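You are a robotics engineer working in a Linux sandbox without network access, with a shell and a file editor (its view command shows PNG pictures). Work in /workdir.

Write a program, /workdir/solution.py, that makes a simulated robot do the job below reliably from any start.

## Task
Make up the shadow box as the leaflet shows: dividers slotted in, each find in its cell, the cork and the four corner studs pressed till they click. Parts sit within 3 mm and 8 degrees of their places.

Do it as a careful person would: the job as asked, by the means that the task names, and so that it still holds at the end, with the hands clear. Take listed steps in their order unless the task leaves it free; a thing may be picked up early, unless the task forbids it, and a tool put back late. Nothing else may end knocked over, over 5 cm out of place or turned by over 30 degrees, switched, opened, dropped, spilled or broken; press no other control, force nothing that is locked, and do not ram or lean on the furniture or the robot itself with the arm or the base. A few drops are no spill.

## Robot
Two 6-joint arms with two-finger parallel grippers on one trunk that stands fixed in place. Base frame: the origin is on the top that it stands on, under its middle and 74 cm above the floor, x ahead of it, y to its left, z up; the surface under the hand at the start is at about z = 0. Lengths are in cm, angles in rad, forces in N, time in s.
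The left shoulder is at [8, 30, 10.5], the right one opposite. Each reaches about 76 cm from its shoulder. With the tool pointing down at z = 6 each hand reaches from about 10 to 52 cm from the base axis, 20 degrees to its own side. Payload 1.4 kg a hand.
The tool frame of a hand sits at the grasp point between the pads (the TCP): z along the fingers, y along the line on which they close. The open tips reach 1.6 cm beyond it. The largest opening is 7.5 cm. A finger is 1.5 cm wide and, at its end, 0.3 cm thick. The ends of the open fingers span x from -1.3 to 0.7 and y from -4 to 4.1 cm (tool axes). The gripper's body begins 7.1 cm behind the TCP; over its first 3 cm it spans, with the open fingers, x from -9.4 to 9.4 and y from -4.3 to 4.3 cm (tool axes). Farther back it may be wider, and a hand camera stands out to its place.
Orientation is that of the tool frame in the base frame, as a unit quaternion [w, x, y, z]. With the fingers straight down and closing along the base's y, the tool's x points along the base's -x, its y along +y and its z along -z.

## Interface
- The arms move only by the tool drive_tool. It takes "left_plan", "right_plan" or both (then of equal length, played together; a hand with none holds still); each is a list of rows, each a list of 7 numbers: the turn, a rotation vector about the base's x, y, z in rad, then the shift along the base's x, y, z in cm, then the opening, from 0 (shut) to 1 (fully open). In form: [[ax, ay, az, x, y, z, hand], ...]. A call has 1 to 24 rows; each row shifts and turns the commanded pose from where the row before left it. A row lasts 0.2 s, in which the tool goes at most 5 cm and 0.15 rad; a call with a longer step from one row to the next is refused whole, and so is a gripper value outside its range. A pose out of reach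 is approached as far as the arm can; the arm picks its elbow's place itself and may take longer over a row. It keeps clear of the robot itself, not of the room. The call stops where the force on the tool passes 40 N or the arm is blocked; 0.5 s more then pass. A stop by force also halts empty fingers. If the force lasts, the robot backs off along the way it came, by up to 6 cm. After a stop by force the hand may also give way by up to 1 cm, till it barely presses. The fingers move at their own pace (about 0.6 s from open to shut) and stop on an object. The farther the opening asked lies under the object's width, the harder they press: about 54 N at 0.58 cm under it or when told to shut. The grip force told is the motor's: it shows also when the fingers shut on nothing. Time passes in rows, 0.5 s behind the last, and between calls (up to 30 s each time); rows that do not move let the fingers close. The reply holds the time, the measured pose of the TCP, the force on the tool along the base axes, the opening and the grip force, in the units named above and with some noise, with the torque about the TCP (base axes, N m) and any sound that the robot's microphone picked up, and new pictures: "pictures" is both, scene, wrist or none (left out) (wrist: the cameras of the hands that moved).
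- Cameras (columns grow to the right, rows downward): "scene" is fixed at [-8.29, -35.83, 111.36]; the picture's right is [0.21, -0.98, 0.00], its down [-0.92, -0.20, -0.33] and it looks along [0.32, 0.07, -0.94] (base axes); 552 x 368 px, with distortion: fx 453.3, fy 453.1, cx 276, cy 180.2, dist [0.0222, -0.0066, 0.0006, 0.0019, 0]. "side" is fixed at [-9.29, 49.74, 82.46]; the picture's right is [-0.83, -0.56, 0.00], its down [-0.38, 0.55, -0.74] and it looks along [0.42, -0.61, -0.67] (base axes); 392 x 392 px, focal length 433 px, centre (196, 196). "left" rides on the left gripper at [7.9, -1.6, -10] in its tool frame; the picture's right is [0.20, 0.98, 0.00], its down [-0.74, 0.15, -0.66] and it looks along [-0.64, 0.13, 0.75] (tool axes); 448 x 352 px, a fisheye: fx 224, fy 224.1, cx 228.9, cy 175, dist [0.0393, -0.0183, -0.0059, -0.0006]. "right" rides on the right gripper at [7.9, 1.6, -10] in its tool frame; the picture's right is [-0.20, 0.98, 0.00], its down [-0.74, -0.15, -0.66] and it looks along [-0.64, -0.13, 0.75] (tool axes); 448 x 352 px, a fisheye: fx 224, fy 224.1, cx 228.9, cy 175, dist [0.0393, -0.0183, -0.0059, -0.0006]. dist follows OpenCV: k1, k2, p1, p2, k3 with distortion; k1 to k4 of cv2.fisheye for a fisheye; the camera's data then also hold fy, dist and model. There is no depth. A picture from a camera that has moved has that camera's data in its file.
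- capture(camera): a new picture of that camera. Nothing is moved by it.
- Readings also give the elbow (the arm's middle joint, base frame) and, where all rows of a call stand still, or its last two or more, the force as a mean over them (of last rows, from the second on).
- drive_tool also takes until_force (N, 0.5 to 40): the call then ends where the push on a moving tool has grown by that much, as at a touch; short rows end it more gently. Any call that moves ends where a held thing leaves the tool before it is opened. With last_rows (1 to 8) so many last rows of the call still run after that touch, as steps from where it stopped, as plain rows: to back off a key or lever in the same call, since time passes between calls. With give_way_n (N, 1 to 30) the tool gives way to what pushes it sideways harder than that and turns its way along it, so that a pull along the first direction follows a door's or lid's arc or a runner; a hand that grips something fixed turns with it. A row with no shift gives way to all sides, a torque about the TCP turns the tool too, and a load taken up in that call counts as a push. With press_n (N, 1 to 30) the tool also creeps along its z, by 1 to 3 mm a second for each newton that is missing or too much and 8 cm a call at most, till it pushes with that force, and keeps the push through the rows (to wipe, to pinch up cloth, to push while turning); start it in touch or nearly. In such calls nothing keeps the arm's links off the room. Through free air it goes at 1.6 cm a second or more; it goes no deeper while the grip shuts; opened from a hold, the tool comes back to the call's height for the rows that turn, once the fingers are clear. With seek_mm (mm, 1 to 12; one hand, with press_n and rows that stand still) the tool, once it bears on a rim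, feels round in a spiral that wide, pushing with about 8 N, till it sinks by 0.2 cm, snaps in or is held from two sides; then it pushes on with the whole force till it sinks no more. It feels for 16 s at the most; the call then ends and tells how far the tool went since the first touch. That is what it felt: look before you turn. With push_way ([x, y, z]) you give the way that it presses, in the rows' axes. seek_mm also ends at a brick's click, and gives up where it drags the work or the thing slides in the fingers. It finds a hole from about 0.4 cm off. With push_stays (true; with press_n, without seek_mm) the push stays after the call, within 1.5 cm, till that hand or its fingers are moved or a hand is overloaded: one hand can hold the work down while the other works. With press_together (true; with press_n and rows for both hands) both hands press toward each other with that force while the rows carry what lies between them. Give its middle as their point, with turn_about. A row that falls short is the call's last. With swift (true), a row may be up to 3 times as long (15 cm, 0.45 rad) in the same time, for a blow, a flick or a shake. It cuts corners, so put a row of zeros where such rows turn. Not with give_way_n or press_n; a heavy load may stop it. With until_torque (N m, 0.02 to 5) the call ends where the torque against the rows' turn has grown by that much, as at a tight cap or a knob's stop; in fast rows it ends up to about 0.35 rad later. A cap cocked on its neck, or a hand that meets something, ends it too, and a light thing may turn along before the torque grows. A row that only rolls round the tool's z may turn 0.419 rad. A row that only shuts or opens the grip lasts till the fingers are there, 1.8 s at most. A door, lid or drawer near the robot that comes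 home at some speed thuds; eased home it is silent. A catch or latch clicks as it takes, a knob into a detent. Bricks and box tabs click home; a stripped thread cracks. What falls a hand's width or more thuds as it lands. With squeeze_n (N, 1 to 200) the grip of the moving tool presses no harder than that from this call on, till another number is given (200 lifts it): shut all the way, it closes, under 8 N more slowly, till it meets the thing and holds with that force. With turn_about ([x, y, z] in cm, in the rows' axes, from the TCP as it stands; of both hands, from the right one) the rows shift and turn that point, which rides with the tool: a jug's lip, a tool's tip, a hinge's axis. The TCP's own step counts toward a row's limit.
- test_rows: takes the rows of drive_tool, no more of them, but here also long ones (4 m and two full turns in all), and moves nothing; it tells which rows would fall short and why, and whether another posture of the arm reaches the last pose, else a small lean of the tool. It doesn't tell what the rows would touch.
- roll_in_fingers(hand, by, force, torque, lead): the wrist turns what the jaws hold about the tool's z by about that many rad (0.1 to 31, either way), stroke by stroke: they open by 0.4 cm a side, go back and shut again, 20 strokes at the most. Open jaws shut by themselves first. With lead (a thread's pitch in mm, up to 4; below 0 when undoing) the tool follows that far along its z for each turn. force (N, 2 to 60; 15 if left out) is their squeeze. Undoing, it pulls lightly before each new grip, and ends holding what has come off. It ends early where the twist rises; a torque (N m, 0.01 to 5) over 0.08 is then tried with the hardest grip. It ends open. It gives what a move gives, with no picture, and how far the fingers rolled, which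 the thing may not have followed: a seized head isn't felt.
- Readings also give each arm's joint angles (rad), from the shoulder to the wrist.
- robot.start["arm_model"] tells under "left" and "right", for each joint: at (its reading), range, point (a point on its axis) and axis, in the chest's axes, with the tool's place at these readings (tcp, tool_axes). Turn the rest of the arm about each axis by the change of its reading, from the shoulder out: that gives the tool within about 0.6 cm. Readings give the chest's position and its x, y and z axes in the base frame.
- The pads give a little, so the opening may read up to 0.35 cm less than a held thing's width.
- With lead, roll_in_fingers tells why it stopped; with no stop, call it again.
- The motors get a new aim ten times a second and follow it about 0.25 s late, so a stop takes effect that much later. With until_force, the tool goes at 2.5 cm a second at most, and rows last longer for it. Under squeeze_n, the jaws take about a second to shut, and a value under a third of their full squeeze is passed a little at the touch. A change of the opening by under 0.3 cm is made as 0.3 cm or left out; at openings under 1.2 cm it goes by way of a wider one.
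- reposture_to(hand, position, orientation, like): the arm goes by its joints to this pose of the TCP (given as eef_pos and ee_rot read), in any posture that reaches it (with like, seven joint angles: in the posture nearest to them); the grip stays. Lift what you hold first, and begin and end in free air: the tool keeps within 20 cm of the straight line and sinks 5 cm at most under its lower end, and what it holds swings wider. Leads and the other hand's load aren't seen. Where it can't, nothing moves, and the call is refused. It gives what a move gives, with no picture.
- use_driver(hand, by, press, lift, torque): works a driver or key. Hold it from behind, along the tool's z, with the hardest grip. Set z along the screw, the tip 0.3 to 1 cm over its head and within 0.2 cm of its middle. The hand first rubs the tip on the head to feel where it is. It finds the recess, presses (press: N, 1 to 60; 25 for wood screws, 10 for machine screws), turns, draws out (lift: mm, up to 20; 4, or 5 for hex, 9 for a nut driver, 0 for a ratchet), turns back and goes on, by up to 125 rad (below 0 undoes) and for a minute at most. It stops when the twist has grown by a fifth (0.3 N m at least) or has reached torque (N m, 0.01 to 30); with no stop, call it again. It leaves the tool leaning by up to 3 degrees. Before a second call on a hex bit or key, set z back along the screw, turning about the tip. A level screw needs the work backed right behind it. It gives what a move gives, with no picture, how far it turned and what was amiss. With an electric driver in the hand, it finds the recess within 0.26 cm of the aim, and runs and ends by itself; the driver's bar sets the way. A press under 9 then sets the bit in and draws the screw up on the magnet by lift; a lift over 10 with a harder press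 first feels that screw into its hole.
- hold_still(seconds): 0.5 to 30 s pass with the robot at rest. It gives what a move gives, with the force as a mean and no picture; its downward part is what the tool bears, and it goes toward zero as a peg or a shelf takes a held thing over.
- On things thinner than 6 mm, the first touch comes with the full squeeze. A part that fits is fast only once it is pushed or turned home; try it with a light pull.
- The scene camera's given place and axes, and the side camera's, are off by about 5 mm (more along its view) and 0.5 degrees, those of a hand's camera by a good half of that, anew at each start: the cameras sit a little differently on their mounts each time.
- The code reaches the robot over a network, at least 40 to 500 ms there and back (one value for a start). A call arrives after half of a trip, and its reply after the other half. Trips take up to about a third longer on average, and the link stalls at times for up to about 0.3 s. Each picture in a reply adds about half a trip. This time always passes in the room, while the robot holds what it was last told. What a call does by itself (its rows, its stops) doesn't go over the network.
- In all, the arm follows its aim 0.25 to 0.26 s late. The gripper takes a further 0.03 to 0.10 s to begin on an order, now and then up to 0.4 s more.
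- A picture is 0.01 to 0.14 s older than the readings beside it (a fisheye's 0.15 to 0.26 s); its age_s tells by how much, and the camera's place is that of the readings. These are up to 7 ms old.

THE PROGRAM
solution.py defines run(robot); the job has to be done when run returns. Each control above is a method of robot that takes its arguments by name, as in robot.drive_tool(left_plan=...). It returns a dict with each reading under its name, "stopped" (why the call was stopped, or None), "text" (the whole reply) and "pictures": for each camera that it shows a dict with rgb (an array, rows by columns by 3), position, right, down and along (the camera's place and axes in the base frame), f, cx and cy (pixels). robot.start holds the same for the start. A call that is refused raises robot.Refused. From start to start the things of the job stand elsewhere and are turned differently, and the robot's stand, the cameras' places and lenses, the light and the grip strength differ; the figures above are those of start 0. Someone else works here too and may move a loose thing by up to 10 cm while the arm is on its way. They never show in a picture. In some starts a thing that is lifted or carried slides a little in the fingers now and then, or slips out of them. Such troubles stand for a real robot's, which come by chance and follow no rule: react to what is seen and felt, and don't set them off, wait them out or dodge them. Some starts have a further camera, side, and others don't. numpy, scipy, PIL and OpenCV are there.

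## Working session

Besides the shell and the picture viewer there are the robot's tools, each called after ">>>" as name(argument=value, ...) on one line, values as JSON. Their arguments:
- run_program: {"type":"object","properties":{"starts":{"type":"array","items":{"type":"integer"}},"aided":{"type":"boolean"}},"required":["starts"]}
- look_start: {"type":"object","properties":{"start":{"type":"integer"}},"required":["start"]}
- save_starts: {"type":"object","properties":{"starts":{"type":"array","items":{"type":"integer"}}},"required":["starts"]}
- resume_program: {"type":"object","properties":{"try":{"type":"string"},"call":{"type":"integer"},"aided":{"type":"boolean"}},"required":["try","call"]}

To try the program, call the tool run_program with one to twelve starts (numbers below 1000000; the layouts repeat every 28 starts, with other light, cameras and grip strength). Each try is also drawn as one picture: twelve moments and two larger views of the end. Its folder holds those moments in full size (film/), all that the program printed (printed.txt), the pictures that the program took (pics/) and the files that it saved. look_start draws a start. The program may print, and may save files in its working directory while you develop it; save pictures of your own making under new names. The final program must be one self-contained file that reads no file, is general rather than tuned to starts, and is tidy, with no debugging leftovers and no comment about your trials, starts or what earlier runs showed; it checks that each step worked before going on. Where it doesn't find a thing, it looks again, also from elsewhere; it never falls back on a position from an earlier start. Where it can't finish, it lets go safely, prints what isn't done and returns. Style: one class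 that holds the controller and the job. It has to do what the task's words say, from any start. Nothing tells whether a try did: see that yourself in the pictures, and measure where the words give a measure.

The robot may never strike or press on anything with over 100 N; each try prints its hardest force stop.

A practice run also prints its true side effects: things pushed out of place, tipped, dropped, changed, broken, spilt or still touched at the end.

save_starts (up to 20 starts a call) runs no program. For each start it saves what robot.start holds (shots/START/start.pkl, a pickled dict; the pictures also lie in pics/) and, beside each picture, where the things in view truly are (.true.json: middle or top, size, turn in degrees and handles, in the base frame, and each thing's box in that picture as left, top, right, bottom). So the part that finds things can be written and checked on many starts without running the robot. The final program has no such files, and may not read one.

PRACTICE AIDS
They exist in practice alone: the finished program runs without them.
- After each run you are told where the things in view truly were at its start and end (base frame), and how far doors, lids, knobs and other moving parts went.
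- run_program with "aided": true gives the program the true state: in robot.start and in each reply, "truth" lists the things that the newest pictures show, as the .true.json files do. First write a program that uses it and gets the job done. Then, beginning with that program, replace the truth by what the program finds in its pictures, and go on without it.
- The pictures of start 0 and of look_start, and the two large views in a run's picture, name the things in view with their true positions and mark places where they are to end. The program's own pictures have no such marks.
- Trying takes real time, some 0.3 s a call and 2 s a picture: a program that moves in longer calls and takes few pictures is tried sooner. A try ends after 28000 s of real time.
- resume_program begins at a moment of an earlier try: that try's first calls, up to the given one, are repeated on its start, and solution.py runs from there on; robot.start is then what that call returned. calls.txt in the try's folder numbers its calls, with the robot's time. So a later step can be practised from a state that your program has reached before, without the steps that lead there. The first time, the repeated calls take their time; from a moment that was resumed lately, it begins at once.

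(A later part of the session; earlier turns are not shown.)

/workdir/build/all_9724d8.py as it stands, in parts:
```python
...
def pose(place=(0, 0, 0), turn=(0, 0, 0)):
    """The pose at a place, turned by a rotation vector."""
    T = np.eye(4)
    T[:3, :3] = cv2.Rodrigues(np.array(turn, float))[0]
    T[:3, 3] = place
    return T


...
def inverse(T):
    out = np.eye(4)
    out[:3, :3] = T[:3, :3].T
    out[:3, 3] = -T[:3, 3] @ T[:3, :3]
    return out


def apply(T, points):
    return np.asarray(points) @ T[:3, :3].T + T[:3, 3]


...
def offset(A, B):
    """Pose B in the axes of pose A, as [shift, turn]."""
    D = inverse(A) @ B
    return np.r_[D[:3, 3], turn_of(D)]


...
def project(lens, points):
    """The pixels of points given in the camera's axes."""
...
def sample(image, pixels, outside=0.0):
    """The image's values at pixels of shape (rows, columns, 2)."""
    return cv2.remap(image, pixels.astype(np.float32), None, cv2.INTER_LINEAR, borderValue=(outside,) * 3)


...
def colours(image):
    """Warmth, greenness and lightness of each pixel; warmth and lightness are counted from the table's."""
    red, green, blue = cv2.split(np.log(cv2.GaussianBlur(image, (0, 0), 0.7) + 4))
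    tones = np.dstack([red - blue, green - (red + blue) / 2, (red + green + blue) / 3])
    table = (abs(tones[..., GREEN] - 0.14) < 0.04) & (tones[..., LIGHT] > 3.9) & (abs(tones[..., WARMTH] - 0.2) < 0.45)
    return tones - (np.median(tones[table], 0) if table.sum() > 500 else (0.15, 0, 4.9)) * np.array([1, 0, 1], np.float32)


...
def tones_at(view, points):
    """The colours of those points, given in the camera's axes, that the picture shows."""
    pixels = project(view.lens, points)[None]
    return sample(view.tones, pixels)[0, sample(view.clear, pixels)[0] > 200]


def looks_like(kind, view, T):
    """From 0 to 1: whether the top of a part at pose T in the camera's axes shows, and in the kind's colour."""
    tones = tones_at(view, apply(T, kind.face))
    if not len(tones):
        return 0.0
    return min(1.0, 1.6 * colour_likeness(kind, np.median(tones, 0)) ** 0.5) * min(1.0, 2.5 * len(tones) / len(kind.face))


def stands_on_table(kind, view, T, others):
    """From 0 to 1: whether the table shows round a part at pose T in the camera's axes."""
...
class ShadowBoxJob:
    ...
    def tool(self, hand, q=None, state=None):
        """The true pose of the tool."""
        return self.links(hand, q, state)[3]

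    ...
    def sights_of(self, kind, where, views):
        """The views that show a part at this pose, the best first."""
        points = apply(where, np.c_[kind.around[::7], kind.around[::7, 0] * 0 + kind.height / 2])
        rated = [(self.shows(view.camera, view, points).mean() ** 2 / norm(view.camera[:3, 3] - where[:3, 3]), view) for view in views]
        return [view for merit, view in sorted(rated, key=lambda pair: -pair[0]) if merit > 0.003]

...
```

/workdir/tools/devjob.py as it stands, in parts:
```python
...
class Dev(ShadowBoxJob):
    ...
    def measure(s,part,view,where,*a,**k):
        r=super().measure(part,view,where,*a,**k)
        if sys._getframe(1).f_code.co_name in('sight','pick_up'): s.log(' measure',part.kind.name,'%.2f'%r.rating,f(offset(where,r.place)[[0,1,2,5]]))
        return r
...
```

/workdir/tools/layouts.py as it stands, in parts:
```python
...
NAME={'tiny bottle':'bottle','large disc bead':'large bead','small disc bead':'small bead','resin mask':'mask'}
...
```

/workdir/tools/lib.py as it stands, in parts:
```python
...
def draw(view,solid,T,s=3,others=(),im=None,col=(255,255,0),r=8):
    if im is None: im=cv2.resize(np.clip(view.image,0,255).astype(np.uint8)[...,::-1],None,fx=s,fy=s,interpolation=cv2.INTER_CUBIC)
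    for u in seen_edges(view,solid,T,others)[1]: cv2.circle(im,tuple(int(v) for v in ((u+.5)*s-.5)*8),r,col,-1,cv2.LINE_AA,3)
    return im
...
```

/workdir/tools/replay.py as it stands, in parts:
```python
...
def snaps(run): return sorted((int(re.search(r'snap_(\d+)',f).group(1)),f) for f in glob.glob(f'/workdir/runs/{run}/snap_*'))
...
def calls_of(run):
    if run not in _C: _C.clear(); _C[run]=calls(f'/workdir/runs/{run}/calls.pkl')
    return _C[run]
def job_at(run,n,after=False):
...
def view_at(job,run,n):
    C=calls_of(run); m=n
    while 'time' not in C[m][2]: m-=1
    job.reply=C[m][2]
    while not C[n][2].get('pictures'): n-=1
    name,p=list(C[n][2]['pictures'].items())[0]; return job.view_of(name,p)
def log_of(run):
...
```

```bash
cd /workdir; cat src/e_things.py src/f_search.py
```

```text
# ------------------------------------------------------------------------------------------ the things

FLOOR, RIM = 0.66, 3.14
BOX_LENGTH, BOX_WIDTH, INNER_LENGTH, INNER_WIDTH = 12.9, 7.2, 11.8, 6.1  # all from the middle
CORNER_PINS = [(i * 12.35, j * 6.65) for i, j in ((-1, -1), (-1, 1), (1, 1), (1, -1))]


def cell(column, row):
    """The middle of a cell; columns count from the leaflet's left, row 1 is the far one and -1 the near one."""
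    return (column - 1.5) * 6, row * 3.15


def box_model():
    cones, blocks, lines = [], [], []

    def post(place, radius, bottom, top, rounded=False):
        cones.append((*place, radius, radius, bottom, top - rounded * radius * 0.6))
        lines.extend([circle(*place, radius, bottom, 0.4), circle(*place, radius * (0.7 if rounded else 1), top, 0.4)])

    def block(place, a, b, bottom, top):
        blocks.append((*place, a, b, bottom, top))
        lines.append(block_edges(*blocks[-1]))

    for place in (cell(0, 1), cell(3, -1)):
        post(place, 0.28, FLOOR, 2.52, rounded=True)
    for place in (cell(0, -1), cell(3, 1)):
        post(place, 0.79, FLOOR, 2.13)
        post(place, 0.285, 2.13, 4.1, rounded=True)
    post(cell(2, 1), 1.43, FLOOR, 1.29)
    lines.append(circle(*cell(2, 1), 1.06, 1.29, 0.4))
    post(cell(2, -1), 1.05, FLOOR, 1.56)
    post(cell(2, -1), 0.52, 1.56, 2.96, rounded=True)
    block(cell(1, 1), 0.79, 1.49, FLOOR, 2.31)
    block(cell(1, 1), 0.27, 0.77, 2.31, 2.78)
    block(cell(1, -1), 1.48, 2.59, FLOOR, 2.46)
    lines.append(rectangle(*cell(1, -1), 1.14, 2.26, 2.46))
    cones += [(*place, 0.17, 0.17, RIM, 3.7) for place in CORNER_PINS]
    lines.append(rectangle(0, 0, BOX_LENGTH, BOX_WIDTH, RIM))
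    for side in (-1, 1):
        blocks += [(side * 12.35, 0, 0.55, BOX_WIDTH, 0, RIM), (0, side * 6.65, BOX_LENGTH, 0.55, 0, RIM)]
        for x in (-9, -3, 3, 9):
            lines += [rectangle(x * 1.004, side * 3.19, 2.68, 2.87, FLOOR, 0.75),
                      line((x - 2.5, side * INNER_WIDTH, RIM), (x + 2.5, side * INNER_WIDTH, RIM), 0.6)]
        for other in (-1, 1):
            x, y = side * INNER_LENGTH, side * INNER_WIDTH
            lines += [line((x, other * 0.5, RIM), (x, other * 5.8, RIM), 0.6),
                      line((x, other * 0.23, 1), (x, other * 0.23, RIM), 0.7)]
            lines += [line((slot + other * 0.23, y, 1), (slot + other * 0.23, y, RIM), 0.7) for slot in (-6, 0, 6)]
    return model(cones, blocks, lines)


def open_fingers_model():
    """The outline of the fully open fingers as a hand's camera sees them, in the tool's axes."""
    lines = []
    for side in (-1, 1):
        outer, knee, shoulder, back, middle, root, tip, tip_end = (
            (x, side * (FULL_OPENING / 2 + y), z) for x, y, z in
            ((0.63, 0.298, 1.3), (0.66, 0.731, -1.25), (0.678, 2.192, -4.8), (-0.504, -0.018, 1.5),
             (-3.264, 0.097, -1.6), (-5.355, 0.249, -4), (0.522, 0, 1.6), (0.522, 0.12, 1.6)))
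        lines += [line(outer, knee, 0.3), line(knee, shoulder), line(back, middle), line(middle, root, 0.7),
                  line(tip, tip_end, 0.04)]
    return model(lines=lines)


def fingers_model(opening):
    """The fingers and the front of the gripper's body as blocks, in the tool's axes."""
    levels, backs, thicknesses = np.array(FINGER_SECTIONS)[::-1].T
    blocks = [(-4.3, 0, 5.1, 4.3, -11, -6.5)]
    for z in np.arange(TIP, -6.5, -0.45):
        back, thickness = np.interp(z - 0.3, levels, backs), np.interp(z - 0.3, levels, thicknesses)
        blocks += [((0.66 + back) / 2, side * (opening + thickness) / 2, (0.66 - back) / 2, thickness / 2, z - 0.45, z)
                   for side in (-1, 1)]
    return model(blocks=blocks)


def rack_model():
    clips = [(i * 4, y + j * 0.53, 0.78, 0.27, PLATE, 1.2) for i in (-1, 1) for j in (-1, 1) for y in (-6.75, -2.25, 2.25, 6.75)]
    return model(blocks=[(0, 0, RACK_WIDTH, RACK_LENGTH, 0, PLATE), *clips])


def divider_model(half_length, notches, from_top):
    """A strip that stands on its edge along x, notched to half its height."""
    open_side, whole_side, middle = (2.55, 0.03, 1.27) if from_top else (0.03, 2.55, 1.3)
    ends = [-half_length, *[x + side * 0.26 for x in notches for side in (-1, 1)], half_length]
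    corners, blocks = [], [(0, 0, half_length, 0.205, *sorted((whole_side, middle)))]
    for a, b in zip(ends[::2], ends[1::2]):
        corners += [(a, middle), (a, open_side), (b, open_side), (b, middle)]
        blocks.append(((a + b) / 2, 0, (b - a) / 2, 0.205, 0.03, 2.55))
    corners[0], corners[-1] = (-half_length, whole_side), (half_length, whole_side)
    lines = []
    for (x, z), (next_x, next_z) in zip(corners, corners[1:] + corners[:1]):
        lines += [line((x, y, z), (next_x, y, next_z), 0.7 if z == next_z else 0.25) for y in (-0.205, 0.205)]
        lines.append(line((x, -0.16, z), (x, 0.16, z), 0.05))
    return model(blocks=blocks, lines=lines)


def disc_model(radius):
    return turned_model([(radius, radius, 0.03, 0.77)], [(radius, 0.03), (radius, 0.77), (0.36, 0.77)])


def cog_model(teeth, radius, half_tooth):
    tooth = [(radius - 0.23, -half_tooth), (radius, -half_tooth), (radius, half_tooth), (radius - 0.23, half_tooth)]
    corners = [corner for k in range(teeth) for corner in tooth @ flat_pose(0, 0, -2 * np.pi * (k + 0.6) / teeth)[:2, :2]]
    return model([(0, 0, radius - 0.05, radius - 0.05, 0, 0.78)], lines=[outline(corners, 0.78, 1), circle(0, 0, 0.36, 0.78, 0.22)])


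def domino_model():
    pips = [circle(i * 0.55, j * 1.1 + i * 0.55, 0.165, 0.86) for i in (-1, 0, 1) for j in (-1, 1)]
    block = (0, 0, 1.085, 2.18, 0.03, 0.86)
    return model(blocks=[block], lines=[block_edges(*block, 0.3), *pips])


def mask_model():
    """The mask with its hair toward y: the strokes of its outline, ears, face, brows, eyes, nose, hair and mouth."""
    strokes = [[(0, 2.22), (0.34, 2.01), (0.69, 1.68), (0.95, 1.16), (1.1, 0.51), (1.08, -0.49), (1.03, -0.97),
                (0.82, -1.44), (0.52, -1.87), (0, -2.21)],
               [(1.27, 0.08), (1.45, -0.19), (1.47, -0.52), (1.28, -0.92), (1.1, -0.98)],
               [(0.54, 1.5), (0.71, 0.91), (0.79, 0.36), (0.78, -0.89), (0.6, -1.39), (0.43, -1.77)],
               [(0, -0.06), (0.35, 0.33), (0.72, 0.33)], [(0.17, -0.2), (0.52, -0.13), (0.7, 0)],
               [(0.13, -0.3), (0.13, -0.87), (0.24, -1.13), (0, -1.25)], [(0, 0.55), (0.37, 0.9), (0.6, 0.89)],
               [(0, 1.52), (0.55, 1.62)], [(0, -1.52), (0.3, -1.57), (0, -1.77)]]
    lines = [outline(np.multiply(stroke, (side, 1)), 0.88, 0.22, closed=False) for stroke in strokes for side in (-1, 1)]
    return model([(0, y, 0.8, 0.8, 0, 0.87) for y in (-1.45, 1.45)],
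                 [(0, 0, 1.12, 1.4, 0, 0.87), (0, -0.42, 1.5, 0.45, 0, 0.87)], lines, drawn=True)


PLATE, RACK_LENGTH, RACK_WIDTH = 0.5, 8.5, 5.5
BOX, RACK, OPEN_FINGERS = box_model(), rack_model(), open_fingers_model()
SPOOL = turned_model([(1.17, 1.17, 0, 0.33), (1.14, 1.14, 0.33, 2.47), (1.17, 1.17, 2.47, 2.8)],
                     [(1.17, 0), (1.17, 2.47), (1.17, 2.8), (0.355, 2.8)])
BOTTLE = turned_model([(0.98, 0.98, 0, 2.05), (0.776, 0.776, 2.05, 2.75), (0.837, 0.837, 2.75, 3.03)],
                      [(0.98, 0), (0.776, 2.31), (0.837, 3.03), (0.574, 3.04)])
CORK = turned_model([(0.38, 0.6, 0, 0.4), (0.7, 0.78, 0.4, 1.4)], [(0.38, 0), (0.7, 0.4), (0.78, 1.4)])
THIMBLE = turned_model([(0.96, 0.6, 0, 2.14)], [(0.96, 0), (0.605, 2.14)])
STUD = turned_model([(0.62, 0.62, 0, 0.56)], [(0.62, 0)], dome=(0.62, 0.56, 0.42))


def kind_of(name, solid, width, colour, goals, entry, band, period=0.0, holds=((0, 0, 0),), pressed=False, play=0.05):
    """A kind of part.

    Its colour is (warmth, greenness). Its goals are its bottom's poses in the box, and it meets what takes it
    at the height entry, where it may be off by play. The fingers take it by the band between two heights, at one of its holds (x, y, the
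    tool's yaw). Its period is the least turn that leaves it as it was; a round part has none.
    """
    height = sum(solid.dome[1:]) if solid.dome else solid.lines[:, 2].max()
    steps = np.arange(-90, 91) * 0.15
    plane = np.stack(np.meshgrid(steps, steps[70:111], [0]), -1).reshape(-1, 3)
    tall = (0, 0, 0, 0, -9, 9)
    gap = distance_to(model(solid.cones + tall, solid.blocks + tall), plane)
    spins = [flat_pose(0, 0, turn) for turn in np.arange(0, 2 * np.pi - 0.01, period or 15 * DEG)]
    return Record(name=name, solid=solid, width=width, colour=colour, goals=goals, entry=entry, band=band, period=period,
                  holds=holds, spins=spins, pressed=pressed, play=play, racked=width < 1, height=height,
                  radius=norm(plane[gap < 0.1], axis=1).max(), face=plane[gap < -min(0.3, 0.35 * width)] + (0, 0, height),
                  around=plane[(gap > 0.35) & (gap < 0.8), :2])


def in_cell(column, row, z):
    return [flat_pose(*cell(column, row), 0, z)]


def between_teeth(teeth):
    """The hold that puts two teeth against each finger."""
    return [(0, 0, 2 * np.pi * 0.1 / teeth + np.pi / 2)]


WOOD = (0.46, 0.08)
KINDS = [  # in the leaflet's order
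    kind_of("long divider", divider_model(12.13, (-6, 0, 6), True), 0.4, WOOD, [flat_pose(0, 0, 0, FLOOR)], RIM, (1.3, 2.55),
            np.pi, [(-4.2, 0, 0), (1.6, 0, 0)]),
    kind_of("short divider", divider_model(6.41, (0,), False), 0.4, WOOD, [flat_pose(x, 0, np.pi / 2, FLOOR) for x in (-6, 0, 6)],
            RIM, (1.3, 2.55), np.pi, [(-2.2, 0, 0)]),
    kind_of("bottle", BOTTLE, 2.0, (-1.0, -0.1), in_cell(2, 1, FLOOR), 1.29, (1.0, 2.0)),
    kind_of("teal spool", SPOOL, 2.35, (-0.85, 0.42), in_cell(3, -1, FLOOR), 2.52, (1.5, 2.8), play=0.1),
    kind_of("red spool", SPOOL, 2.35, (0.93, -0.42), in_cell(0, 1, FLOOR), 2.52, (1.5, 2.8), play=0.1),
    kind_of("cork", CORK, 1.6, (0.69, 0.12), in_cell(2, 1, FLOOR + 2.6), FLOOR + 3.1, (0.7, 1.4), pressed=True, play=0.1),
    kind_of("large bead", disc_model(1.46), 3.0, (0.78, 0.03), in_cell(0, -1, 2.13), 4.1, (0.1, 0.8), play=0.1),
    kind_of("large cog", cog_model(14, 1.66, 0.18), 3.35, (0.74, 0.22), in_cell(3, 1, 2.13), 4.1, (0.1, 0.8),
            2 * np.pi / 14, between_teeth(14), play=0.1),
    kind_of("small bead", disc_model(1.0), 2.1, (0.05, 0.43), in_cell(0, -1, 2.93), 4.1, (0.15, 0.8), play=0.1),
    kind_of("small cog", cog_model(10, 1.12, 0.16), 2.25, (-0.06, 0.01), in_cell(3, 1, 2.93), 4.1, (0.15, 0.8),
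            2 * np.pi / 10, between_teeth(10), play=0.1),
    kind_of("thimble", THIMBLE, 1.75, (0.0, 0.035), in_cell(2, -1, 1.56), 2.96, (0.3, 1.1), play=0.1),
    kind_of("domino", domino_model(), 2.2, (-0.02, 0.03), in_cell(1, -1, 2.2), 2.42, (0.35, 0.9), np.pi, [(0, 0, np.pi / 2)]),
    kind_of("mask", mask_model(), 3.1, (0.05, 0.01), in_cell(1, 1, 2.31), 2.78, (0.1, 0.9),
            2 * np.pi, [(0, -0.37, -np.pi / 2), (0, -0.37, np.pi / 2)]),
    kind_of("corner stud", STUD, 1.25, (0.88, 0.29), [flat_pose(*pin, 0, RIM) for pin in CORNER_PINS], 3.7, (0.15, 0.6),
            pressed=True, play=0.1)]
CELL_POINTS = np.array([(x, y, 2) for x in np.linspace(-12, 12, 7) for y in (-6, 0, 6)])
PAD = np.array([(x, 0, z) for z in np.arange(TIP, -1.3, -0.05) for x in np.arange(0.63, -3, -0.05)
                if x > np.interp(z, (-1.25, TIP), (-3.0, -0.5))])


def hold_pose(kind, hold, lean):
    """The tool's pose in a part's axes: the fingers' lowest corner at the foot of its band, the pads' middle at the hold."""
    T = tool_pose((0, 0, 0), 0, lean)
    pad = apply(T, PAD)
    lift = kind.band[0] - pad[:, 2].min()
    touching = pad[pad[:, 2] + lift < min(kind.band[1], kind.band[0] + 0.8)]
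    return flat_pose(*hold) @ shifted(T, (-touching[:, 0].mean(), 0, lift))


LEAFLET_WIDTH, LEAFLET_HEIGHT, LEAFLET_LEAN = 21.0, 28.0, 30 * DEG  # half the width; the height along its slope


def leaflet_gap(points):
    """The distance of points from the leaflet and its stand; its foot lies along y and it leans toward x."""
    x, y, z = points.T
    sin, cos = np.sin(LEAFLET_LEAN), np.cos(LEAFLET_LEAN)
    gaps = np.stack([np.maximum(z * sin - x * cos, x - 22), abs(y) - LEAFLET_WIDTH, z - LEAFLET_HEIGHT * cos])
    return norm(np.maximum(gaps, 0), axis=0) + np.minimum(gaps.max(0), 0)


# ------------------------------------------------------------------------------------ finding things

WARMTH, GREEN, LIGHT = range(3)
GRID = np.stack(np.meshgrid(np.arange(-25.0, 86), np.arange(-90.0, 91), indexing="ij"), -1)


def colours(image):
    """Warmth, greenness and lightness of each pixel; warmth and lightness are counted from the table's."""
    red, green, blue = cv2.split(np.log(cv2.GaussianBlur(image, (0, 0), 0.7) + 4))
    tones = np.dstack([red - blue, green - (red + blue) / 2, (red + green + blue) / 3])
    table = (abs(tones[..., GREEN] - 0.14) < 0.04) & (tones[..., LIGHT] > 3.9) & (abs(tones[..., WARMTH] - 0.2) < 0.45)
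    return tones - (np.median(tones[table], 0) if table.sum() > 500 else (0.15, 0, 4.9)) * np.array([1, 0, 1], np.float32)


def table_likeness(tones):
    """From -1 on other things to 1 on the green table."""
    return np.clip(np.minimum((tones[..., GREEN] - 0.085) / 0.025, (0.3 - abs(tones[..., WARMTH])) / 0.08), -1, 1)


def top_view(views, measure, z, grid=GRID, steepest=0.25):
    """A measure of the pixels' colours, laid on the level plane at height z and averaged over the views."""
    total, weights = np.zeros(grid.shape[:2]), np.zeros(grid.shape[:2])
    for view in views:
        points = np.dstack([grid, np.full(grid.shape[:2], z)])
        local = apply(inverse(view.camera), points)
        pixels = project(view.lens, local)
        slope = (view.camera[2, 3] - z) / norm(local, axis=2)
        weight = (sample(view.clear, pixels) > 200) * (slope > steepest) * slope ** 2
        total += weight * measure(sample(view.tones, pixels))
        weights += weight
    return total / (weights + 0.03)


def best_matches(layers, yaws, allowed=True, grid=GRID, count=1):
    """The flat poses at which a pattern scores highest, the best first.

    A layer is (top view, points, weight); its score is the weight times the view's mean under the points.
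    """
    spacing = grid[1, 0, 0] - grid[0, 0, 0]
    half = int(max(norm(points, axis=1).max() for _, points, _ in layers) / spacing) + 1
    best, best_yaw = np.full(grid.shape[:2], -9, np.float32), np.zeros(grid.shape[:2])
    for yaw in yaws:
        score = 0
        for picture, points, weight in layers:
            kernel = np.zeros((2 * half + 1,) * 2, np.float32)
            cells = np.round(points @ flat_pose(0, 0, yaw)[:2, :2].T / spacing).astype(int) + half
            np.add.at(kernel, tuple(cells.T), weight / len(points))
            score = score + cv2.filter2D(picture.astype(np.float32), -1, kernel, borderType=cv2.BORDER_CONSTANT)
        better = allowed & (score > best)
        best[better], best_yaw[better] = score[better], yaw
    peaks = np.argwhere((best >= cv2.dilate(best, np.ones((9, 9), np.uint8))) & (best > -9))
    return [flat_pose(*grid[i, j], best_yaw[i, j]) for i, j in peaks[np.argsort(-best[tuple(peaks.T)])[:count]]]


def ring(a, b, margins):
    return np.vstack([rectangle(0, 0, a + margin, b + margin, 0, 1)[:, :2] for margin in margins])


def find_leaflet(views):
    """The leaflet's foot: a leaning sheet that hides the table, with table in front of it and beside it."""
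    across = np.arange(-LEAFLET_WIDTH + 0.7, LEAFLET_WIDTH, 1.4)
    beside = np.array([side * (LEAFLET_WIDTH + gap) for side in (-1, 1) for gap in (0.7, 1.7, 2.7)])
    front = np.array([(x, y) for x in (-0.7, -1.7, -2.7) for y in across])
    layers = [(top_view(views, table_likeness, 0), front, 2.0)]
    for z in (0.8, 2.5, 6, 11, 17):
        picture, x = top_view(views, table_likeness, z, steepest=0.1), z * np.tan(LEAFLET_LEAN)
        inside = np.r_[across, across[:2], across[-2:]]
        layers += [(picture, np.c_[0 * inside + x, inside], -1.0), (picture, np.c_[0 * beside + x, beside], 0.4)]
    return best_matches(layers, np.arange(-75, 76, 3) * DEG, norm(GRID, axis=2) > 20)[0]


def find_box(views, allowed=True):
    """The box up to a half turn: a dark rim round light cells, with table all round it."""
    cells = np.array([np.add(cell(column, row), (i, j)) for column in range(4) for row in (-1, 1)
                      for i in (-1.5, 0, 1.5) for j in (-1.5, 0, 1.5)])
    light = top_view(views, lambda tones: np.clip(tones[..., LIGHT] + 0.25, -0.4, 0.4), 2)
    low, high = (top_view(views, table_likeness, z) for z in (0, RIM))
    around, rim = ring(BOX_LENGTH, BOX_WIDTH, (0.6, 1.6)), ring(BOX_LENGTH, BOX_WIDTH, (-0.6,))
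    layers = [(low, around, 1.0), (high, around, 1.0), (low, rim, -1.0), (high, rim, -1.0), (high, cells, -0.5),
              (light, cells, 2.0), (light, rim, -2.0)]
    return best_matches(layers, np.arange(0, 180, 4) * DEG, allowed)[0]


def find_rack(views, allowed):
    """The dividers' rack: a dark brown plate with table all round it."""
    plate = np.array([(x, y) for x in np.arange(-5, 5.1) for y in np.arange(-8, 8.1)])
    table = top_view(views, table_likeness, PLATE)
    brown = top_view(views, lambda tones: np.clip(tones[..., WARMTH] * 5, 0, 1), PLATE)
    layers = [(table, plate, -1.0), (brown, plate, 1.0), (table, ring(RACK_WIDTH, RACK_LENGTH, (0.7, 1.7)), 2.0)]
    return best_matches(layers, np.arange(0, 180, 3) * DEG, allowed)[0]


def colour_likeness(kind, tones):
    """From 0 to 1: how like the kind's colour these are. Glare and shade change strong colours most."""
    warmth, green = kind.colour
    return np.exp(-0.5 * ((tones[..., WARMTH] - warmth) / (0.12 + 0.27 * abs(warmth))) ** 2
                  - 0.5 * ((tones[..., GREEN] - green) / (0.04 + 0.2 * abs(green))) ** 2)


def tones_at(view, points):
    """The colours of those points, given in the camera's axes, that the picture shows."""
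    pixels = project(view.lens, points)[None]
    return sample(view.tones, pixels)[0, sample(view.clear, pixels)[0] > 200]


def looks_like(kind, view, T):
    """From 0 to 1: whether the top of a part at pose T in the camera's axes shows, and in the kind's colour."""
    tones = tones_at(view, apply(T, kind.face))
    if not len(tones):
        return 0.0
    return min(1.0, 1.6 * colour_likeness(kind, np.median(tones, 0)) ** 0.5) * min(1.0, 2.5 * len(tones) / len(kind.face))


def stands_on_table(kind, view, T, others):
    """From 0 to 1: whether the table shows round a part at pose T in the camera's axes."""
    points = apply(T, np.c_[kind.around, np.zeros(len(kind.around))])
    for solid, where in [(kind.solid, T), *others]:
        back = inverse(where)
        points = points[~hides(solid, back[:3, 3], apply(back, points), 0.2)]
    tones = tones_at(view, points) if len(points) else points
    return min(1.0, 0.3 + 1.2 * np.mean(tones[:, GREEN] > 0.085) * np.mean(abs(tones[:, WARMTH]) < 0.35)) if len(tones) else 0.8


def find_candidates(kind, views, grid, allowed, count):
    """Poses on the table or the rack where something of the kind's colour and outline seems to stand."""
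    z = PLATE * kind.racked
    picture = top_view(views, lambda tones: colour_likeness(kind, tones), z + kind.height * 0.7, grid, 0.45)
    layers = [(picture, kind.face[:, :2], 1.0), (picture, kind.around, -0.8)]
    if not kind.racked:
        layers.append((top_view(views, table_likeness, 0, grid, 0.45), kind.around * (1 + 0.6 / kind.radius), 0.2))
    found = best_matches(layers, np.arange(0, np.pi, 0.45 / kind.radius if kind.radius > 2 else np.pi), allowed, grid, count)
    return [raised(where, z) for where in found]


def table_edge(views):
    """The convex outline of the table as far as it was seen, as rows of (normal, distance)."""
    seen = (top_view(views, table_likeness, 0, steepest=0.4) > 0.3).astype(np.uint8)
    seen = cv2.morphologyEx(seen, cv2.MORPH_OPEN, np.ones((5, 5), np.uint8))
    feet = [SHOULDER[hand][:2] + (x, y) for hand in HANDS for x in (-24, 10) for y in (-8, 8)]
    corners = cv2.convexHull(np.vstack([GRID[seen > 0], feet]).astype(np.float32))[:, 0]
    sides = np.roll(corners, -1, 0) - corners
    normals = sides[:, ::-1] * (1, -1) / norm(sides, axis=1, keepdims=True)
    return np.c_[normals, (normals * corners).sum(1)]


def clear_pixels(lens, camera, spheres, gripper=None):
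    """Where a picture isn't taken up by the robot. The gripper is its pose in the camera's axes and its opening."""
    rays = pixel_rays(lens)
    centres = apply(inverse(camera), spheres[:, :3])
    distances = norm(centres, axis=1)
    limits = np.sqrt(np.maximum(distances ** 2 - spheres[:, 3] ** 2, 1))
    coarse = (rays[::2, ::2] @ centres.T.astype(np.float32) < limits).all(2).astype(np.uint8) * 255
    clear = cv2.resize(coarse, rays.shape[1::-1], interpolation=cv2.INTER_NEAREST)
    if gripper:
        where, opening = gripper
        clear[rays[..., 2] < 0.51] = 0
        pieces = [finger[i:i + 2].reshape(-1, 3) for finger in finger_points(opening, FINGER_SECTIONS)
                  for i in range(len(finger) - 1)]
        pieces += [[(x, y + dy, z) for x in (0.8, -9) for dy in (0, 2) for z in (-6, -11)] for y in range(-5, 5, 2)]
        for piece in pieces:
            cv2.fillConvexPoly(clear, cv2.convexHull(project(lens, apply(where, piece)).round().astype(np.int32)), 0)
    return cv2.erode(clear, np.ones((5, 5), np.uint8), borderValue=0)


def estimate(mean, covariance, clues, start):
    """The state and its covariance that best explain the clues, each a (residual function, information)."""
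    state, prior = start, np.linalg.inv(covariance)
    for _ in range(3):
        normal, pull = prior.copy(), prior @ (mean - state)
        for residual, information in clues:
            miss, J = linearised(residual, state)
            weighted = J.T @ information / (1 + miss @ information @ miss / (16 * len(miss)))
            normal += weighted @ J
            pull -= weighted @ miss
        state = state + np.linalg.solve(normal, pull)
    return state, np.linalg.inv(normal)


def surprise(clue, state):
    """How badly a state explains a clue: the squared miss in its standard deviations."""
    residual, information = clue
    return residual(state) @ information @ residual(state)


def linearised(function, state):
    value = function(state)
    return value, np.array([function(state + step) - value for step in np.eye(len(state)) * 5e-4]).T / 5e-4
```

```bash
cd /workdir; for f in replay.py meas.py sum.py show.py layouts.py; do echo "--- $f"; cat tools/$f; done; ls runs | tail -30; du -sh runs; df -h /workdir | tail -1
```

```text
--- replay.py
# helpers to look at recorded runs with the job's state from the snapshots
from dev import *
import glob,re
def snaps(run): return sorted((int(re.search(r'snap_(\d+)',f).group(1)),f) for f in glob.glob(f'/workdir/runs/{run}/snap_*'))
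_C={}
def calls_of(run):
    if run not in _C: _C.clear(); _C[run]=calls(f'/workdir/runs/{run}/calls.pkl')
    return _C[run]
def job_at(run,n,after=False):
    C=calls_of(run); S=snaps(run); f=([f for m,f in S if m>=n] or [S[-1][1]])[0] if after else [f for m,f in S if m<n][-1]
    job=ShadowBoxJob(Record(start=C[0][2])); d=pickle.load(open(f,'rb')); job.__dict__.update(d)
    for p in job.parts:
        k=[k for k in KINDS if k.name==p.kind.name][0]
        if p.seat is not None: p.seat=min(k.goals,key=lambda g:norm(g[:2,3]-p.seat[:2,3]))
        p.kind=k
    if job.held and isinstance(job.held.part,int): job.held.part=job.parts[job.held.part]
    return job
def view_at(job,run,n):
    C=calls_of(run); m=n
    while 'time' not in C[m][2]: m-=1
    job.reply=C[m][2]
    while not C[n][2].get('pictures'): n-=1
    name,p=list(C[n][2]['pictures'].items())[0]; return job.view_of(name,p)
def log_of(run):
    out=[]; kind=hand=None
    for l in open(f'/workdir/runs/{run}/log.txt'):
        m=re.match(r'#(\d+) t\d+ +(.*)',l)
        if not m: continue
        p=re.match(r'PLAN (.*) (left|right) lean',m.group(2))
        if p: kind=[k for k in KINDS if k.name==p.group(1)][0]; hand=p.group(2)
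        out.append((int(m.group(1)),m.group(2),kind,hand))
    return out
def fits_of(run): return calls(f'/workdir/runs/{run}/fits.pkl')
--- meas.py
# meas.py KIND RUN:n ... : re-measure a part in recorded views
from replay import *
ims=[]; kind=[k for k in KINDS if k.name==sys.argv[1]][0]
for a in sys.argv[2:]:
    run,n=a.split(':'); n=int(n); job=job_at(run,n); v=view_at(job,run,n); job.held=None
    part=min([p for p in job.parts if p.kind is kind and p.pose is not None],key=lambda p:norm(p.pose[:2,3]-job.tool(v.hand)[:2,3]))
    r=job.measure(part,v,part.pose,2.0,np.pi)
    if not r.rating: print(a,'none'); r.pose=inverse(v.camera)@part.pose; r.share=0
    print(a,'rating %.2f share %.2f looks %.2f table %.2f'%(r.rating,r.share,looks_like(kind,v,r.pose),stands_on_table(kind,v,r.pose,[])),offset(part.pose,r.place)[:3].round(2),np.median(tones_at(v,apply(r.pose,kind.face)),0).round(2))
    ims.append(crop(draw(v,kind.solid,r.pose,4,r=8),project(v.lens,apply(r.pose,(0,0,kind.height/2))),4,45))
while len(ims)%4: ims.append(ims[0]*0)
cv2.imwrite('/workdir/v/a.png',np.vstack([np.hstack(ims[i:i+4]) for i in range(0,len(ims),4)]))
--- sum.py
# sum.py RUN : one compact line per move from the logs
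import sys,re,glob
def moves(path):
    out=[];cur=None
    for l in open(path):
        m=re.match(r'#(\d+) t(\d+) (.*)',l.rstrip())
        if not m: continue
        n,t,s=int(m[1]),int(m[2]),m[3].strip()
        if s.startswith('PLAN') or s.startswith('FINAL'): cur=[n,s,[]]; out.append(cur)
        elif cur: cur[2].append(s)
        elif s.startswith(('STOCK','calibrate')): out.append([n,s,[]])
    return out
def brief(ev):
    o=[];taps=0
    for s in ev:
        if s.startswith('BLOCKED'): taps+=1
        if 'SLID' in s and 'slid' not in o: o.append('slid')
        if s.startswith('drive False'): o.append('X:'+s[12:75])
        if 'thud' in s: o.append('thud')
        if s.startswith(('pick False','insert False','LOSE','LOOK_','SET_DOWN','FIND_BOX','deliver','close False','STOCK','set_down -> False','table None','MISPLACED','NOT DONE')): o.append(s.split(' miss')[0] if s.startswith('insert') else s[:60])
    if taps: o.append(f'taps{taps}')
    return o
if __name__=='__main__':
  for d in sorted(glob.glob(f'/workdir/runs/{sys.argv[1]}*')):
    if len(sys.argv)>2 and d.split('start')[1] not in sys.argv[2:]: continue
    print('==',d[14:]); last=None;rep=0
    for n,s,ev in moves(d+'/log.txt'):
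        b=brief(ev)
        if s.startswith('calibrate True') or s=='STOCK missing []' or (s=='FINAL' and not b): continue
        if b or not any(e.startswith('SEATED') for e in ev):
            key=(s.split(' lean')[0],tuple(b))
            if key==last: rep+=1; continue
            if rep: print(f'   (+{rep} more)')
            last=key;rep=0; print(f' #{n}',s.replace('PLAN ',''),'|','; '.join(b)[:230])
    if rep: print(f'   (+{rep} more)')
--- show.py
# show.py RUN out.png scale half n1 n2 ... : pictures of calls with the logged fits
from dev import *
def fits(run):
    try: return calls(f'/workdir/runs/{run}/fits.pkl')
    except FileNotFoundError: return []
def picture(C,n):
    while not C[n][2].get('pictures'): n-=1
    return list(C[n][2]['pictures'].items())[0]
def shown(run,ns,s,half,box=True,marks=True):
    C=calls(f'/workdir/runs/{run}/calls.pkl'); F=fits(run); out=[]
    for n in ns:
        name,p=picture(C,n); v=Record(image=p['rgb'].astype(np.float32),lens=lens_of(p)); v.clear=np.full(v.image.shape[:2],255,np.uint8)
        im=cv2.resize(bgr(v),None,fx=s,fy=s,interpolation=cv2.INTER_CUBIC); c=project(v.lens,inverse(CAMERA[name])[:3,3]+[0,0,0]) if name in HANDS else (200,180)
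        c=project(v.lens,apply(inverse(CAMERA[name]),[0,0,1.8]))
        for m,nm,hand,gr,items in F:
            if m==n and marks:
                v.clear=clear_pixels(v.lens,np.eye(4),np.empty((0,4)),gr)
                for it,col in zip(items,[(255,255,0),(0,255,255)]):
                    if it and (box or col[0]): draw(v,it[0],it[1],s,it[2],im,col,r=9)
                if nm=='seated': c=project(v.lens,items[0][1][:3,3])
        im=crop(im,c,s,half) if half else im[::-1,::-1].copy()
        cv2.putText(im,str(n),(3,14),0,.5,(255,255,255),1); out.append(im)
    return out
if __name__=='__main__':
    run,s,half,cols=sys.argv[1],float(sys.argv[2]),int(sys.argv[3]),int(sys.argv[4])
    ims=shown(run,[int(a) for a in sys.argv[5:]],s,half,box=not os.environ.get('NOBOX'),marks=not os.environ.get('BARE'))
    while len(ims)%cols: ims.append(ims[0]*0)
    cv2.imwrite('/workdir/v/a.png',np.vstack([np.hstack(ims[i:i+cols]) for i in range(0,len(ims),cols)]))
--- layouts.py
from dev import *
import glob
NAME={'tiny bottle':'bottle','large disc bead':'large bead','small disc bead':'small bead','resin mask':'mask'}
def truth(n):
    tr={}
    for f in glob.glob(f'/workdir/shots/{n}/pics/*true.json'):
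        for x in json.load(open(f))['things']: tr[(x['name'],round(x['centre'][0]),round(x['centre'][1]))]=x
    return list(tr.values())
def near():
    out=[]
    for n in range(28):
        for x in truth(n):
            c=np.array(x['centre'][:2]); d=min(norm(c-(6,30)),norm(c-(6,-30)))
            if (d<17 or norm(c)<12) and 'divider' not in x['name'] and x['name']!='shadow box': out.append((n,NAME.get(x['name'],x['name']),c,x['yaw']))
    return out
if __name__=='__main__':
    print(len(near()),'; '.join(f'{n} {k} {c[0]},{c[1]}' for n,k,c,y in near()))
    print([ (n,len([x for x in truth(n) if x['name']!='corner stud'])) for n in range(28) if len([x for x in truth(n) if x['name']!='corner stud'])!=16])
017_start10
017_start11
017_start17
017_start4
017_start5
018_start1
018_start3
019_start12
019_start13
019_start14
019_start15
019_start16
019_start18
019_start19
019_start20
019_start21
019_start22
020_start0
020_start1
020_start10
020_start11
020_start2
020_start3
020_start4
020_start5
020_start6
020_start7
020_start8
020_start9
guard.pkl
3.7G	runs
/dev/vda        252G  5.3G   76G   7% /
```

```bash
cd /workdir; cat > tools/meas2.py <<'EOF'
# meas2.py RUN:n ... : re-measure the planned part in recorded views (kind from the log)
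from replay import *
ims=[]
for a in sys.argv[1:]:
    run,n=a.split(':'); n=int(n); job=job_at(run,n); v=view_at(job,run,n); job.held=None
    kind=[k for m,s,k,h in log_of(run) if m<=n][-1]
    part=min([p for p in job.parts if p.kind is kind and p.pose is not None],key=lambda p:norm(p.pose[:2,3]-job.tool(v.hand)[:2,3]))
    r=job.measure(part,v,part.pose,1.0,np.pi)
    if not r.rating: print(a,'none'); r.pose=inverse(v.camera)@part.pose; r.share=0
    t=tones_at(v,apply(r.pose,kind.face)); ar=tones_at(v,apply(r.pose,np.c_[kind.around,kind.around[:,0]*0]))
    print(a,kind.name,'rating %.2f share %.2f looks %.2f table %.2f'%(r.rating,r.share,looks_like(kind,v,r.pose),stands_on_table(kind,v,r.pose,[])),offset(part.pose,r.place)[:3].round(2),'top',np.median(t,0).round(2),len(t)/len(kind.face)>.4,'want',kind.colour,'around',np.median(ar,0).round(2))
    ims.append(cv2.resize(draw(v,kind.solid,r.pose,2,r=6),None,fx=.42,fy=.42,interpolation=cv2.INTER_AREA)[::-1,::-1])
while len(ims)%4: ims.append(ims[0]*0)
cv2.imwrite('/workdir/v/a.png',np.vstack([np.hstack(ims[i:i+4]) for i in range(0,len(ims),4)]))
EOF
cd tools; for r in 13 14 15 19 21; do echo == $r; grep -E "measure .* 0\.[0-4][0-9] " ../runs/019_start$r/log.txt | awk '{print $1,$4,$5,$6}' | head -12 | tr '\n' ';'; echo; done
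```

```text
== 13
#94 short divider 0.80;#97 short divider 0.77;#116 short divider 0.78;#136 bottle 0.81 [0.13;#136 thimble 0.79 [-0.05;#138 bottle 0.87 [-0.05;#153 teal spool 0.93;#153 small cog 0.29;#155 teal spool 0.88;#173 red spool 0.81;#175 red spool 0.81;#195 cork 0.96 [-0.06;
== 14
#57 long divider 0.87;#144 short divider 0.86;#165 short divider 0.82;#309 bottle 0.85 [-0.02;#309 large bead 0.60;#309 large cog 0.96;#311 bottle 0.67 [0.11;#331 teal spool 0.84;#349 red spool 0.93;#349 large bead 0.94;#351 red spool 0.82;#368 cork 0.92 [0.18;
== 15
#52 long divider 0.67;#55 long divider 0.75;#77 short divider 0.67;#79 short divider 0.84;#100 short divider 0.80;#103 short divider 0.80;#121 short divider 0.68;#125 short divider 0.80;#142 corner stud 1.00;#144 bottle 0.22 [-0.10;#148 bottle 0.74 [-0.00;#148 corner stud 1.00;
== 19
#56 long divider 0.74;#59 long divider 0.74;#80 short divider 0.86;#100 short divider 0.74;#102 short divider 0.86;#120 short divider 0.65;#122 short divider 0.79;#140 cork 0.91 [-0.17;#142 bottle 0.78 [-0.05;#159 teal spool 0.81;#161 teal spool 0.75;#179 red spool 0.94;
== 21
#103 long divider 0.68;#105 long divider 0.71;#126 short divider 0.74;#129 short divider 0.83;#148 short divider 0.73;#150 short divider 0.80;#169 short divider 0.75;#171 short divider 0.77;#189 bottle 0.33 [-0.95;#191 bottle 0.77 [-0.06;#193 bottle 0.74 [0.07;#213 teal spool 0.02;
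```

```bash
cd /workdir/tools; for r in 12 13 14 15 16 18 19 20 21 22; do echo -n "$r: "; grep -E "measure [a-z ]* 0\.[0-4][0-9] " ../runs/019_start$r/log.txt | sed -E 's/ t[0-9]+ +measure//; s/ \[.*//' | head -22 | tr '\n' ';'; echo; done
```

```text
12: #98 short divider 0.16;#462 corner stud 0.39;#494 corner stud 0.44;
13: #153 small cog 0.29;#217 large bead 0.17;#223 large bead 0.10;#229 large bead 0.14;#235 large bead 0.18;#241 large bead 0.14;#247 large bead 0.09;#253 large bead 0.18;#464 corner stud 0.08;#468 corner stud 0.01;
14: #561 domino 0.49;
15: #144 bottle 0.22;#150 bottle 0.28;#156 bottle 0.15;#162 bottle 0.19;#168 bottle 0.19;#174 bottle 0.25;#180 bottle 0.21;#566 corner stud 0.00;#572 corner stud 0.00;#603 corner stud 0.00;#609 corner stud 0.00;#615 corner stud 0.00;#621 corner stud 0.00;#627 corner stud 0.00;#633 corner stud 0.00;#639 corner stud 0.00;#645 corner stud 0.00;#651 corner stud 0.00;#657 corner stud 0.00;#663 corner stud 0.00;
16: #261 large bead 0.43;#356 domino 0.07;#360 domino 0.10;#518 corner stud 0.22;#525 corner stud 0.48;
18: #221 large bead 0.02;
19: #254 large bead 0.42;#261 large bead 0.43;#268 large bead 0.46;#275 large bead 0.47;#282 large bead 0.46;#289 large bead 0.45;#296 large bead 0.48;
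20: #810 large bead 0.49;#1488 corner stud 0.06;
21: #189 bottle 0.33;#213 teal spool 0.02;#213 large bead 0.00;#293 large bead 0.01;#302 large bead 0.39;#316 large bead 0.46;#327 large bead 0.32;#338 large bead 0.39;#349 large bead 0.35;#360 large bead 0.49;#368 large cog 0.44;#374 large cog 0.31;#386 large cog 0.32;#392 large cog 0.36;#398 large cog 0.35;#404 large cog 0.35;
22: #506 large cog 0.49;#520 large cog 0.49;#558 small bead 0.34;#574 large cog 0.33;#636 mask 0.42;
```

```bash
cd /workdir/tools; python meas2.py 019_start13:217 019_start13:153 019_start15:144 019_start15:566 019_start16:261 019_start16:356 019_start19:254 019_start21:302 019_start21:368 019_start18:221 019_start13:464 019_start22:636
```

```text
019_start13:217 large bead rating 0.17 share 0.89 looks 0.19 table 1.00 [ 0.04 -0.25  0.07] top [ 1.53  0.12 -0.87] True want (0.78, 0.03) around [ 0.01  0.13 -0.92]
019_start13:153 teal spool rating 0.93 share 0.93 looks 1.00 table 1.00 [-0.06  0.21 -0.04] top [-0.97  0.47 -0.25] True want (-0.85, 0.42) around [-0.02  0.15 -0.18]
019_start15:144 bottle rating 0.23 share 0.67 looks 0.35 table 0.63 [-0.24  0.06  0.05] top [-0.13 -0.04 -2.43] True want (-1.0, -0.1) around [ 0.21  0.13 -1.56]
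019_start15:566 none
019_start15:566 corner stud rating 0.00 share 0.00 looks 1.00 table 0.40 [0. 0. 0.] top [ 1.06  0.3  -0.99] True want (0.88, 0.29) around [ 0.49  0.01 -1.02]
019_start16:261 large bead rating 0.43 share 0.86 looks 0.51 table 1.00 [ 0.04  0.24 -0.04] top [ 1.37  0.09 -0.37] True want (0.78, 0.03) around [ 0.03  0.15 -0.4 ]
019_start16:356 domino rating 0.10 share 0.25 looks 0.40 table 1.00 [0.03 0.21 0.  ] top [ 0.    0.14 -0.16] True want (-0.02, 0.03) around [ 0.01  0.14 -0.67]
019_start19:254 large bead rating 0.42 share 0.84 looks 0.51 table 1.00 [-0.05 -0.11 -0.01] top [ 1.34  0.09 -0.47] True want (0.78, 0.03) around [ 0.03  0.16 -0.46]
019_start21:302 large bead rating 0.39 share 0.53 looks 0.74 table 1.00 [0.26 0.1  0.4 ] top [ 1.29  0.07 -0.28] True want (0.78, 0.03) around [ 0.02  0.15 -0.44]
019_start21:368 large cog rating 0.28 share 0.28 looks 1.00 table 1.00 [0.7  0.26 0.03] top [ 0.69  0.24 -0.82] True want (0.74, 0.22) around [ 0.03  0.19 -0.24]
019_start18:221 large bead rating 0.01 share 0.16 looks 0.07 table 1.00 [ 0.23  0.23 -0.  ] top [ 0.02  0.15 -0.1 ] True want (0.78, 0.03) around [ 0.02  0.15 -0.13]
019_start13:464 corner stud rating 0.11 share 0.34 looks 0.32 table 1.00 [-0.56 -0.25  0.01] top [ 0.12  0.15 -1.07] True want (0.88, 0.29) around [ 0.18  0.15 -1.23]
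019_start22:636 mask rating 0.42 share 0.57 looks 0.74 table 1.00 [ 0.27 -0.41 -0.2 ] top [ 0.28  0.03 -1.42] True want (0.05, 0.01) around [ 0.16  0.15 -1.12]
```

View /workdir/v/a.png

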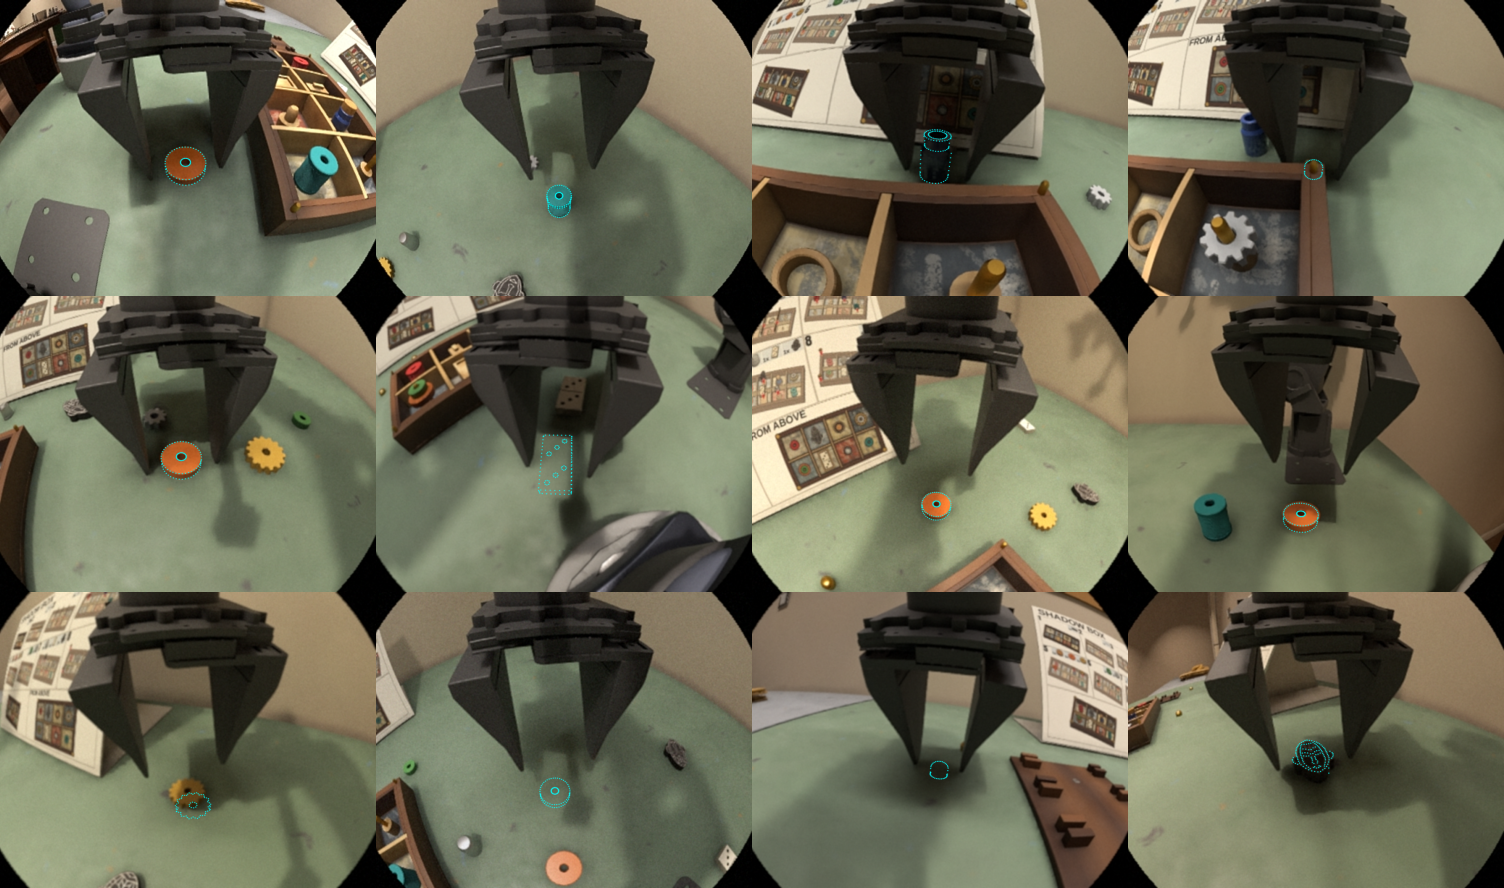

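```bash
cd /workdir/tools; ls ../runs | grep -E "^01[4-9]" | tr '\n' ' '; cat > coldata.py <<'EOF'
from replay import *
from layouts import truth,NAME
from multiprocessing import Pool
def one(run):
    out=[]
    try: L=log_of(run); S=snaps(run); C=calls_of(run)
    except Exception as e: return out
    if not S: return out
    n0=S[0][0]; job=job_at(run,n0+1); job.held=None
    views=[view_at(job,run,n) for n in range(1,n0) if C[n][2].get('pictures')]
    views=[v for v in views if v.hand]
    def rec(job,part,v,tag):
        r=job.measure(part,v,part.pose,1.0,np.pi if part.kind.radius<3 else .05)
        if r.rating and r.share>.55:
            t=tones_at(v,apply(r.pose,part.kind.face)); ar=tones_at(v,apply(r.pose,np.c_[part.kind.around,part.kind.around[:,0]*0]))
            if len(t)>.4*len(part.kind.face) and len(ar): out.append((part.kind.name,run,tag,r.share,norm(r.pose[:3,3]),*np.median(t,0),*np.median(ar,0),np.median(sample(v.image,project(v.lens,apply(r.pose,part.kind.face))[None])[0])))
    for p in job.parts:
        if p.pose is not None:
            for v in job.sights_of(p.kind,p.pose,views)[:4]: rec(job,p,v,-1)
    seen=set()
    for n,s,k,h in L:
        m=re.match(r'measure (.*) \d\.\d\d',s)
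        if m and k and m[1]==k.name and n<900 and n not in seen:
            seen.add(n); job=job_at(run,n); job.held=None; v=view_at(job,run,n)
            ps=[p for p in job.parts if p.kind is k and p.pose is not None]
            if ps: rec(job,min(ps,key=lambda p:norm(p.pose[:2,3]-job.tool(v.hand)[:2,3])),v,n)
    return out
if __name__=='__main__':
    runs=[os.path.basename(d) for d in sorted(glob.glob('/workdir/runs/01[6-9]*'))]
    with Pool(2,maxtasksperchild=1) as P: R=sum(P.map(one,runs,1),[])
    pickle.dump(R,open('/workdir/runs/colours.pkl','wb')); print(len(R))
EOF
time python coldata.py
```

```text
014_start0 014_start2 015_start1 015_start3 015_start4 015_start5 015_start6 015_start7 016_start0 016_start2 017_start1 017_start10 017_start11 017_start17 017_start4 017_start5 018_start1 018_start3 019_start12 019_start13 019_start14 019_start15 019_start16 019_start18 019_start19 019_start20 019_start21 019_start22 1178
real	1m6.859s
user	2m6.538s
sys	0m4.603s
```

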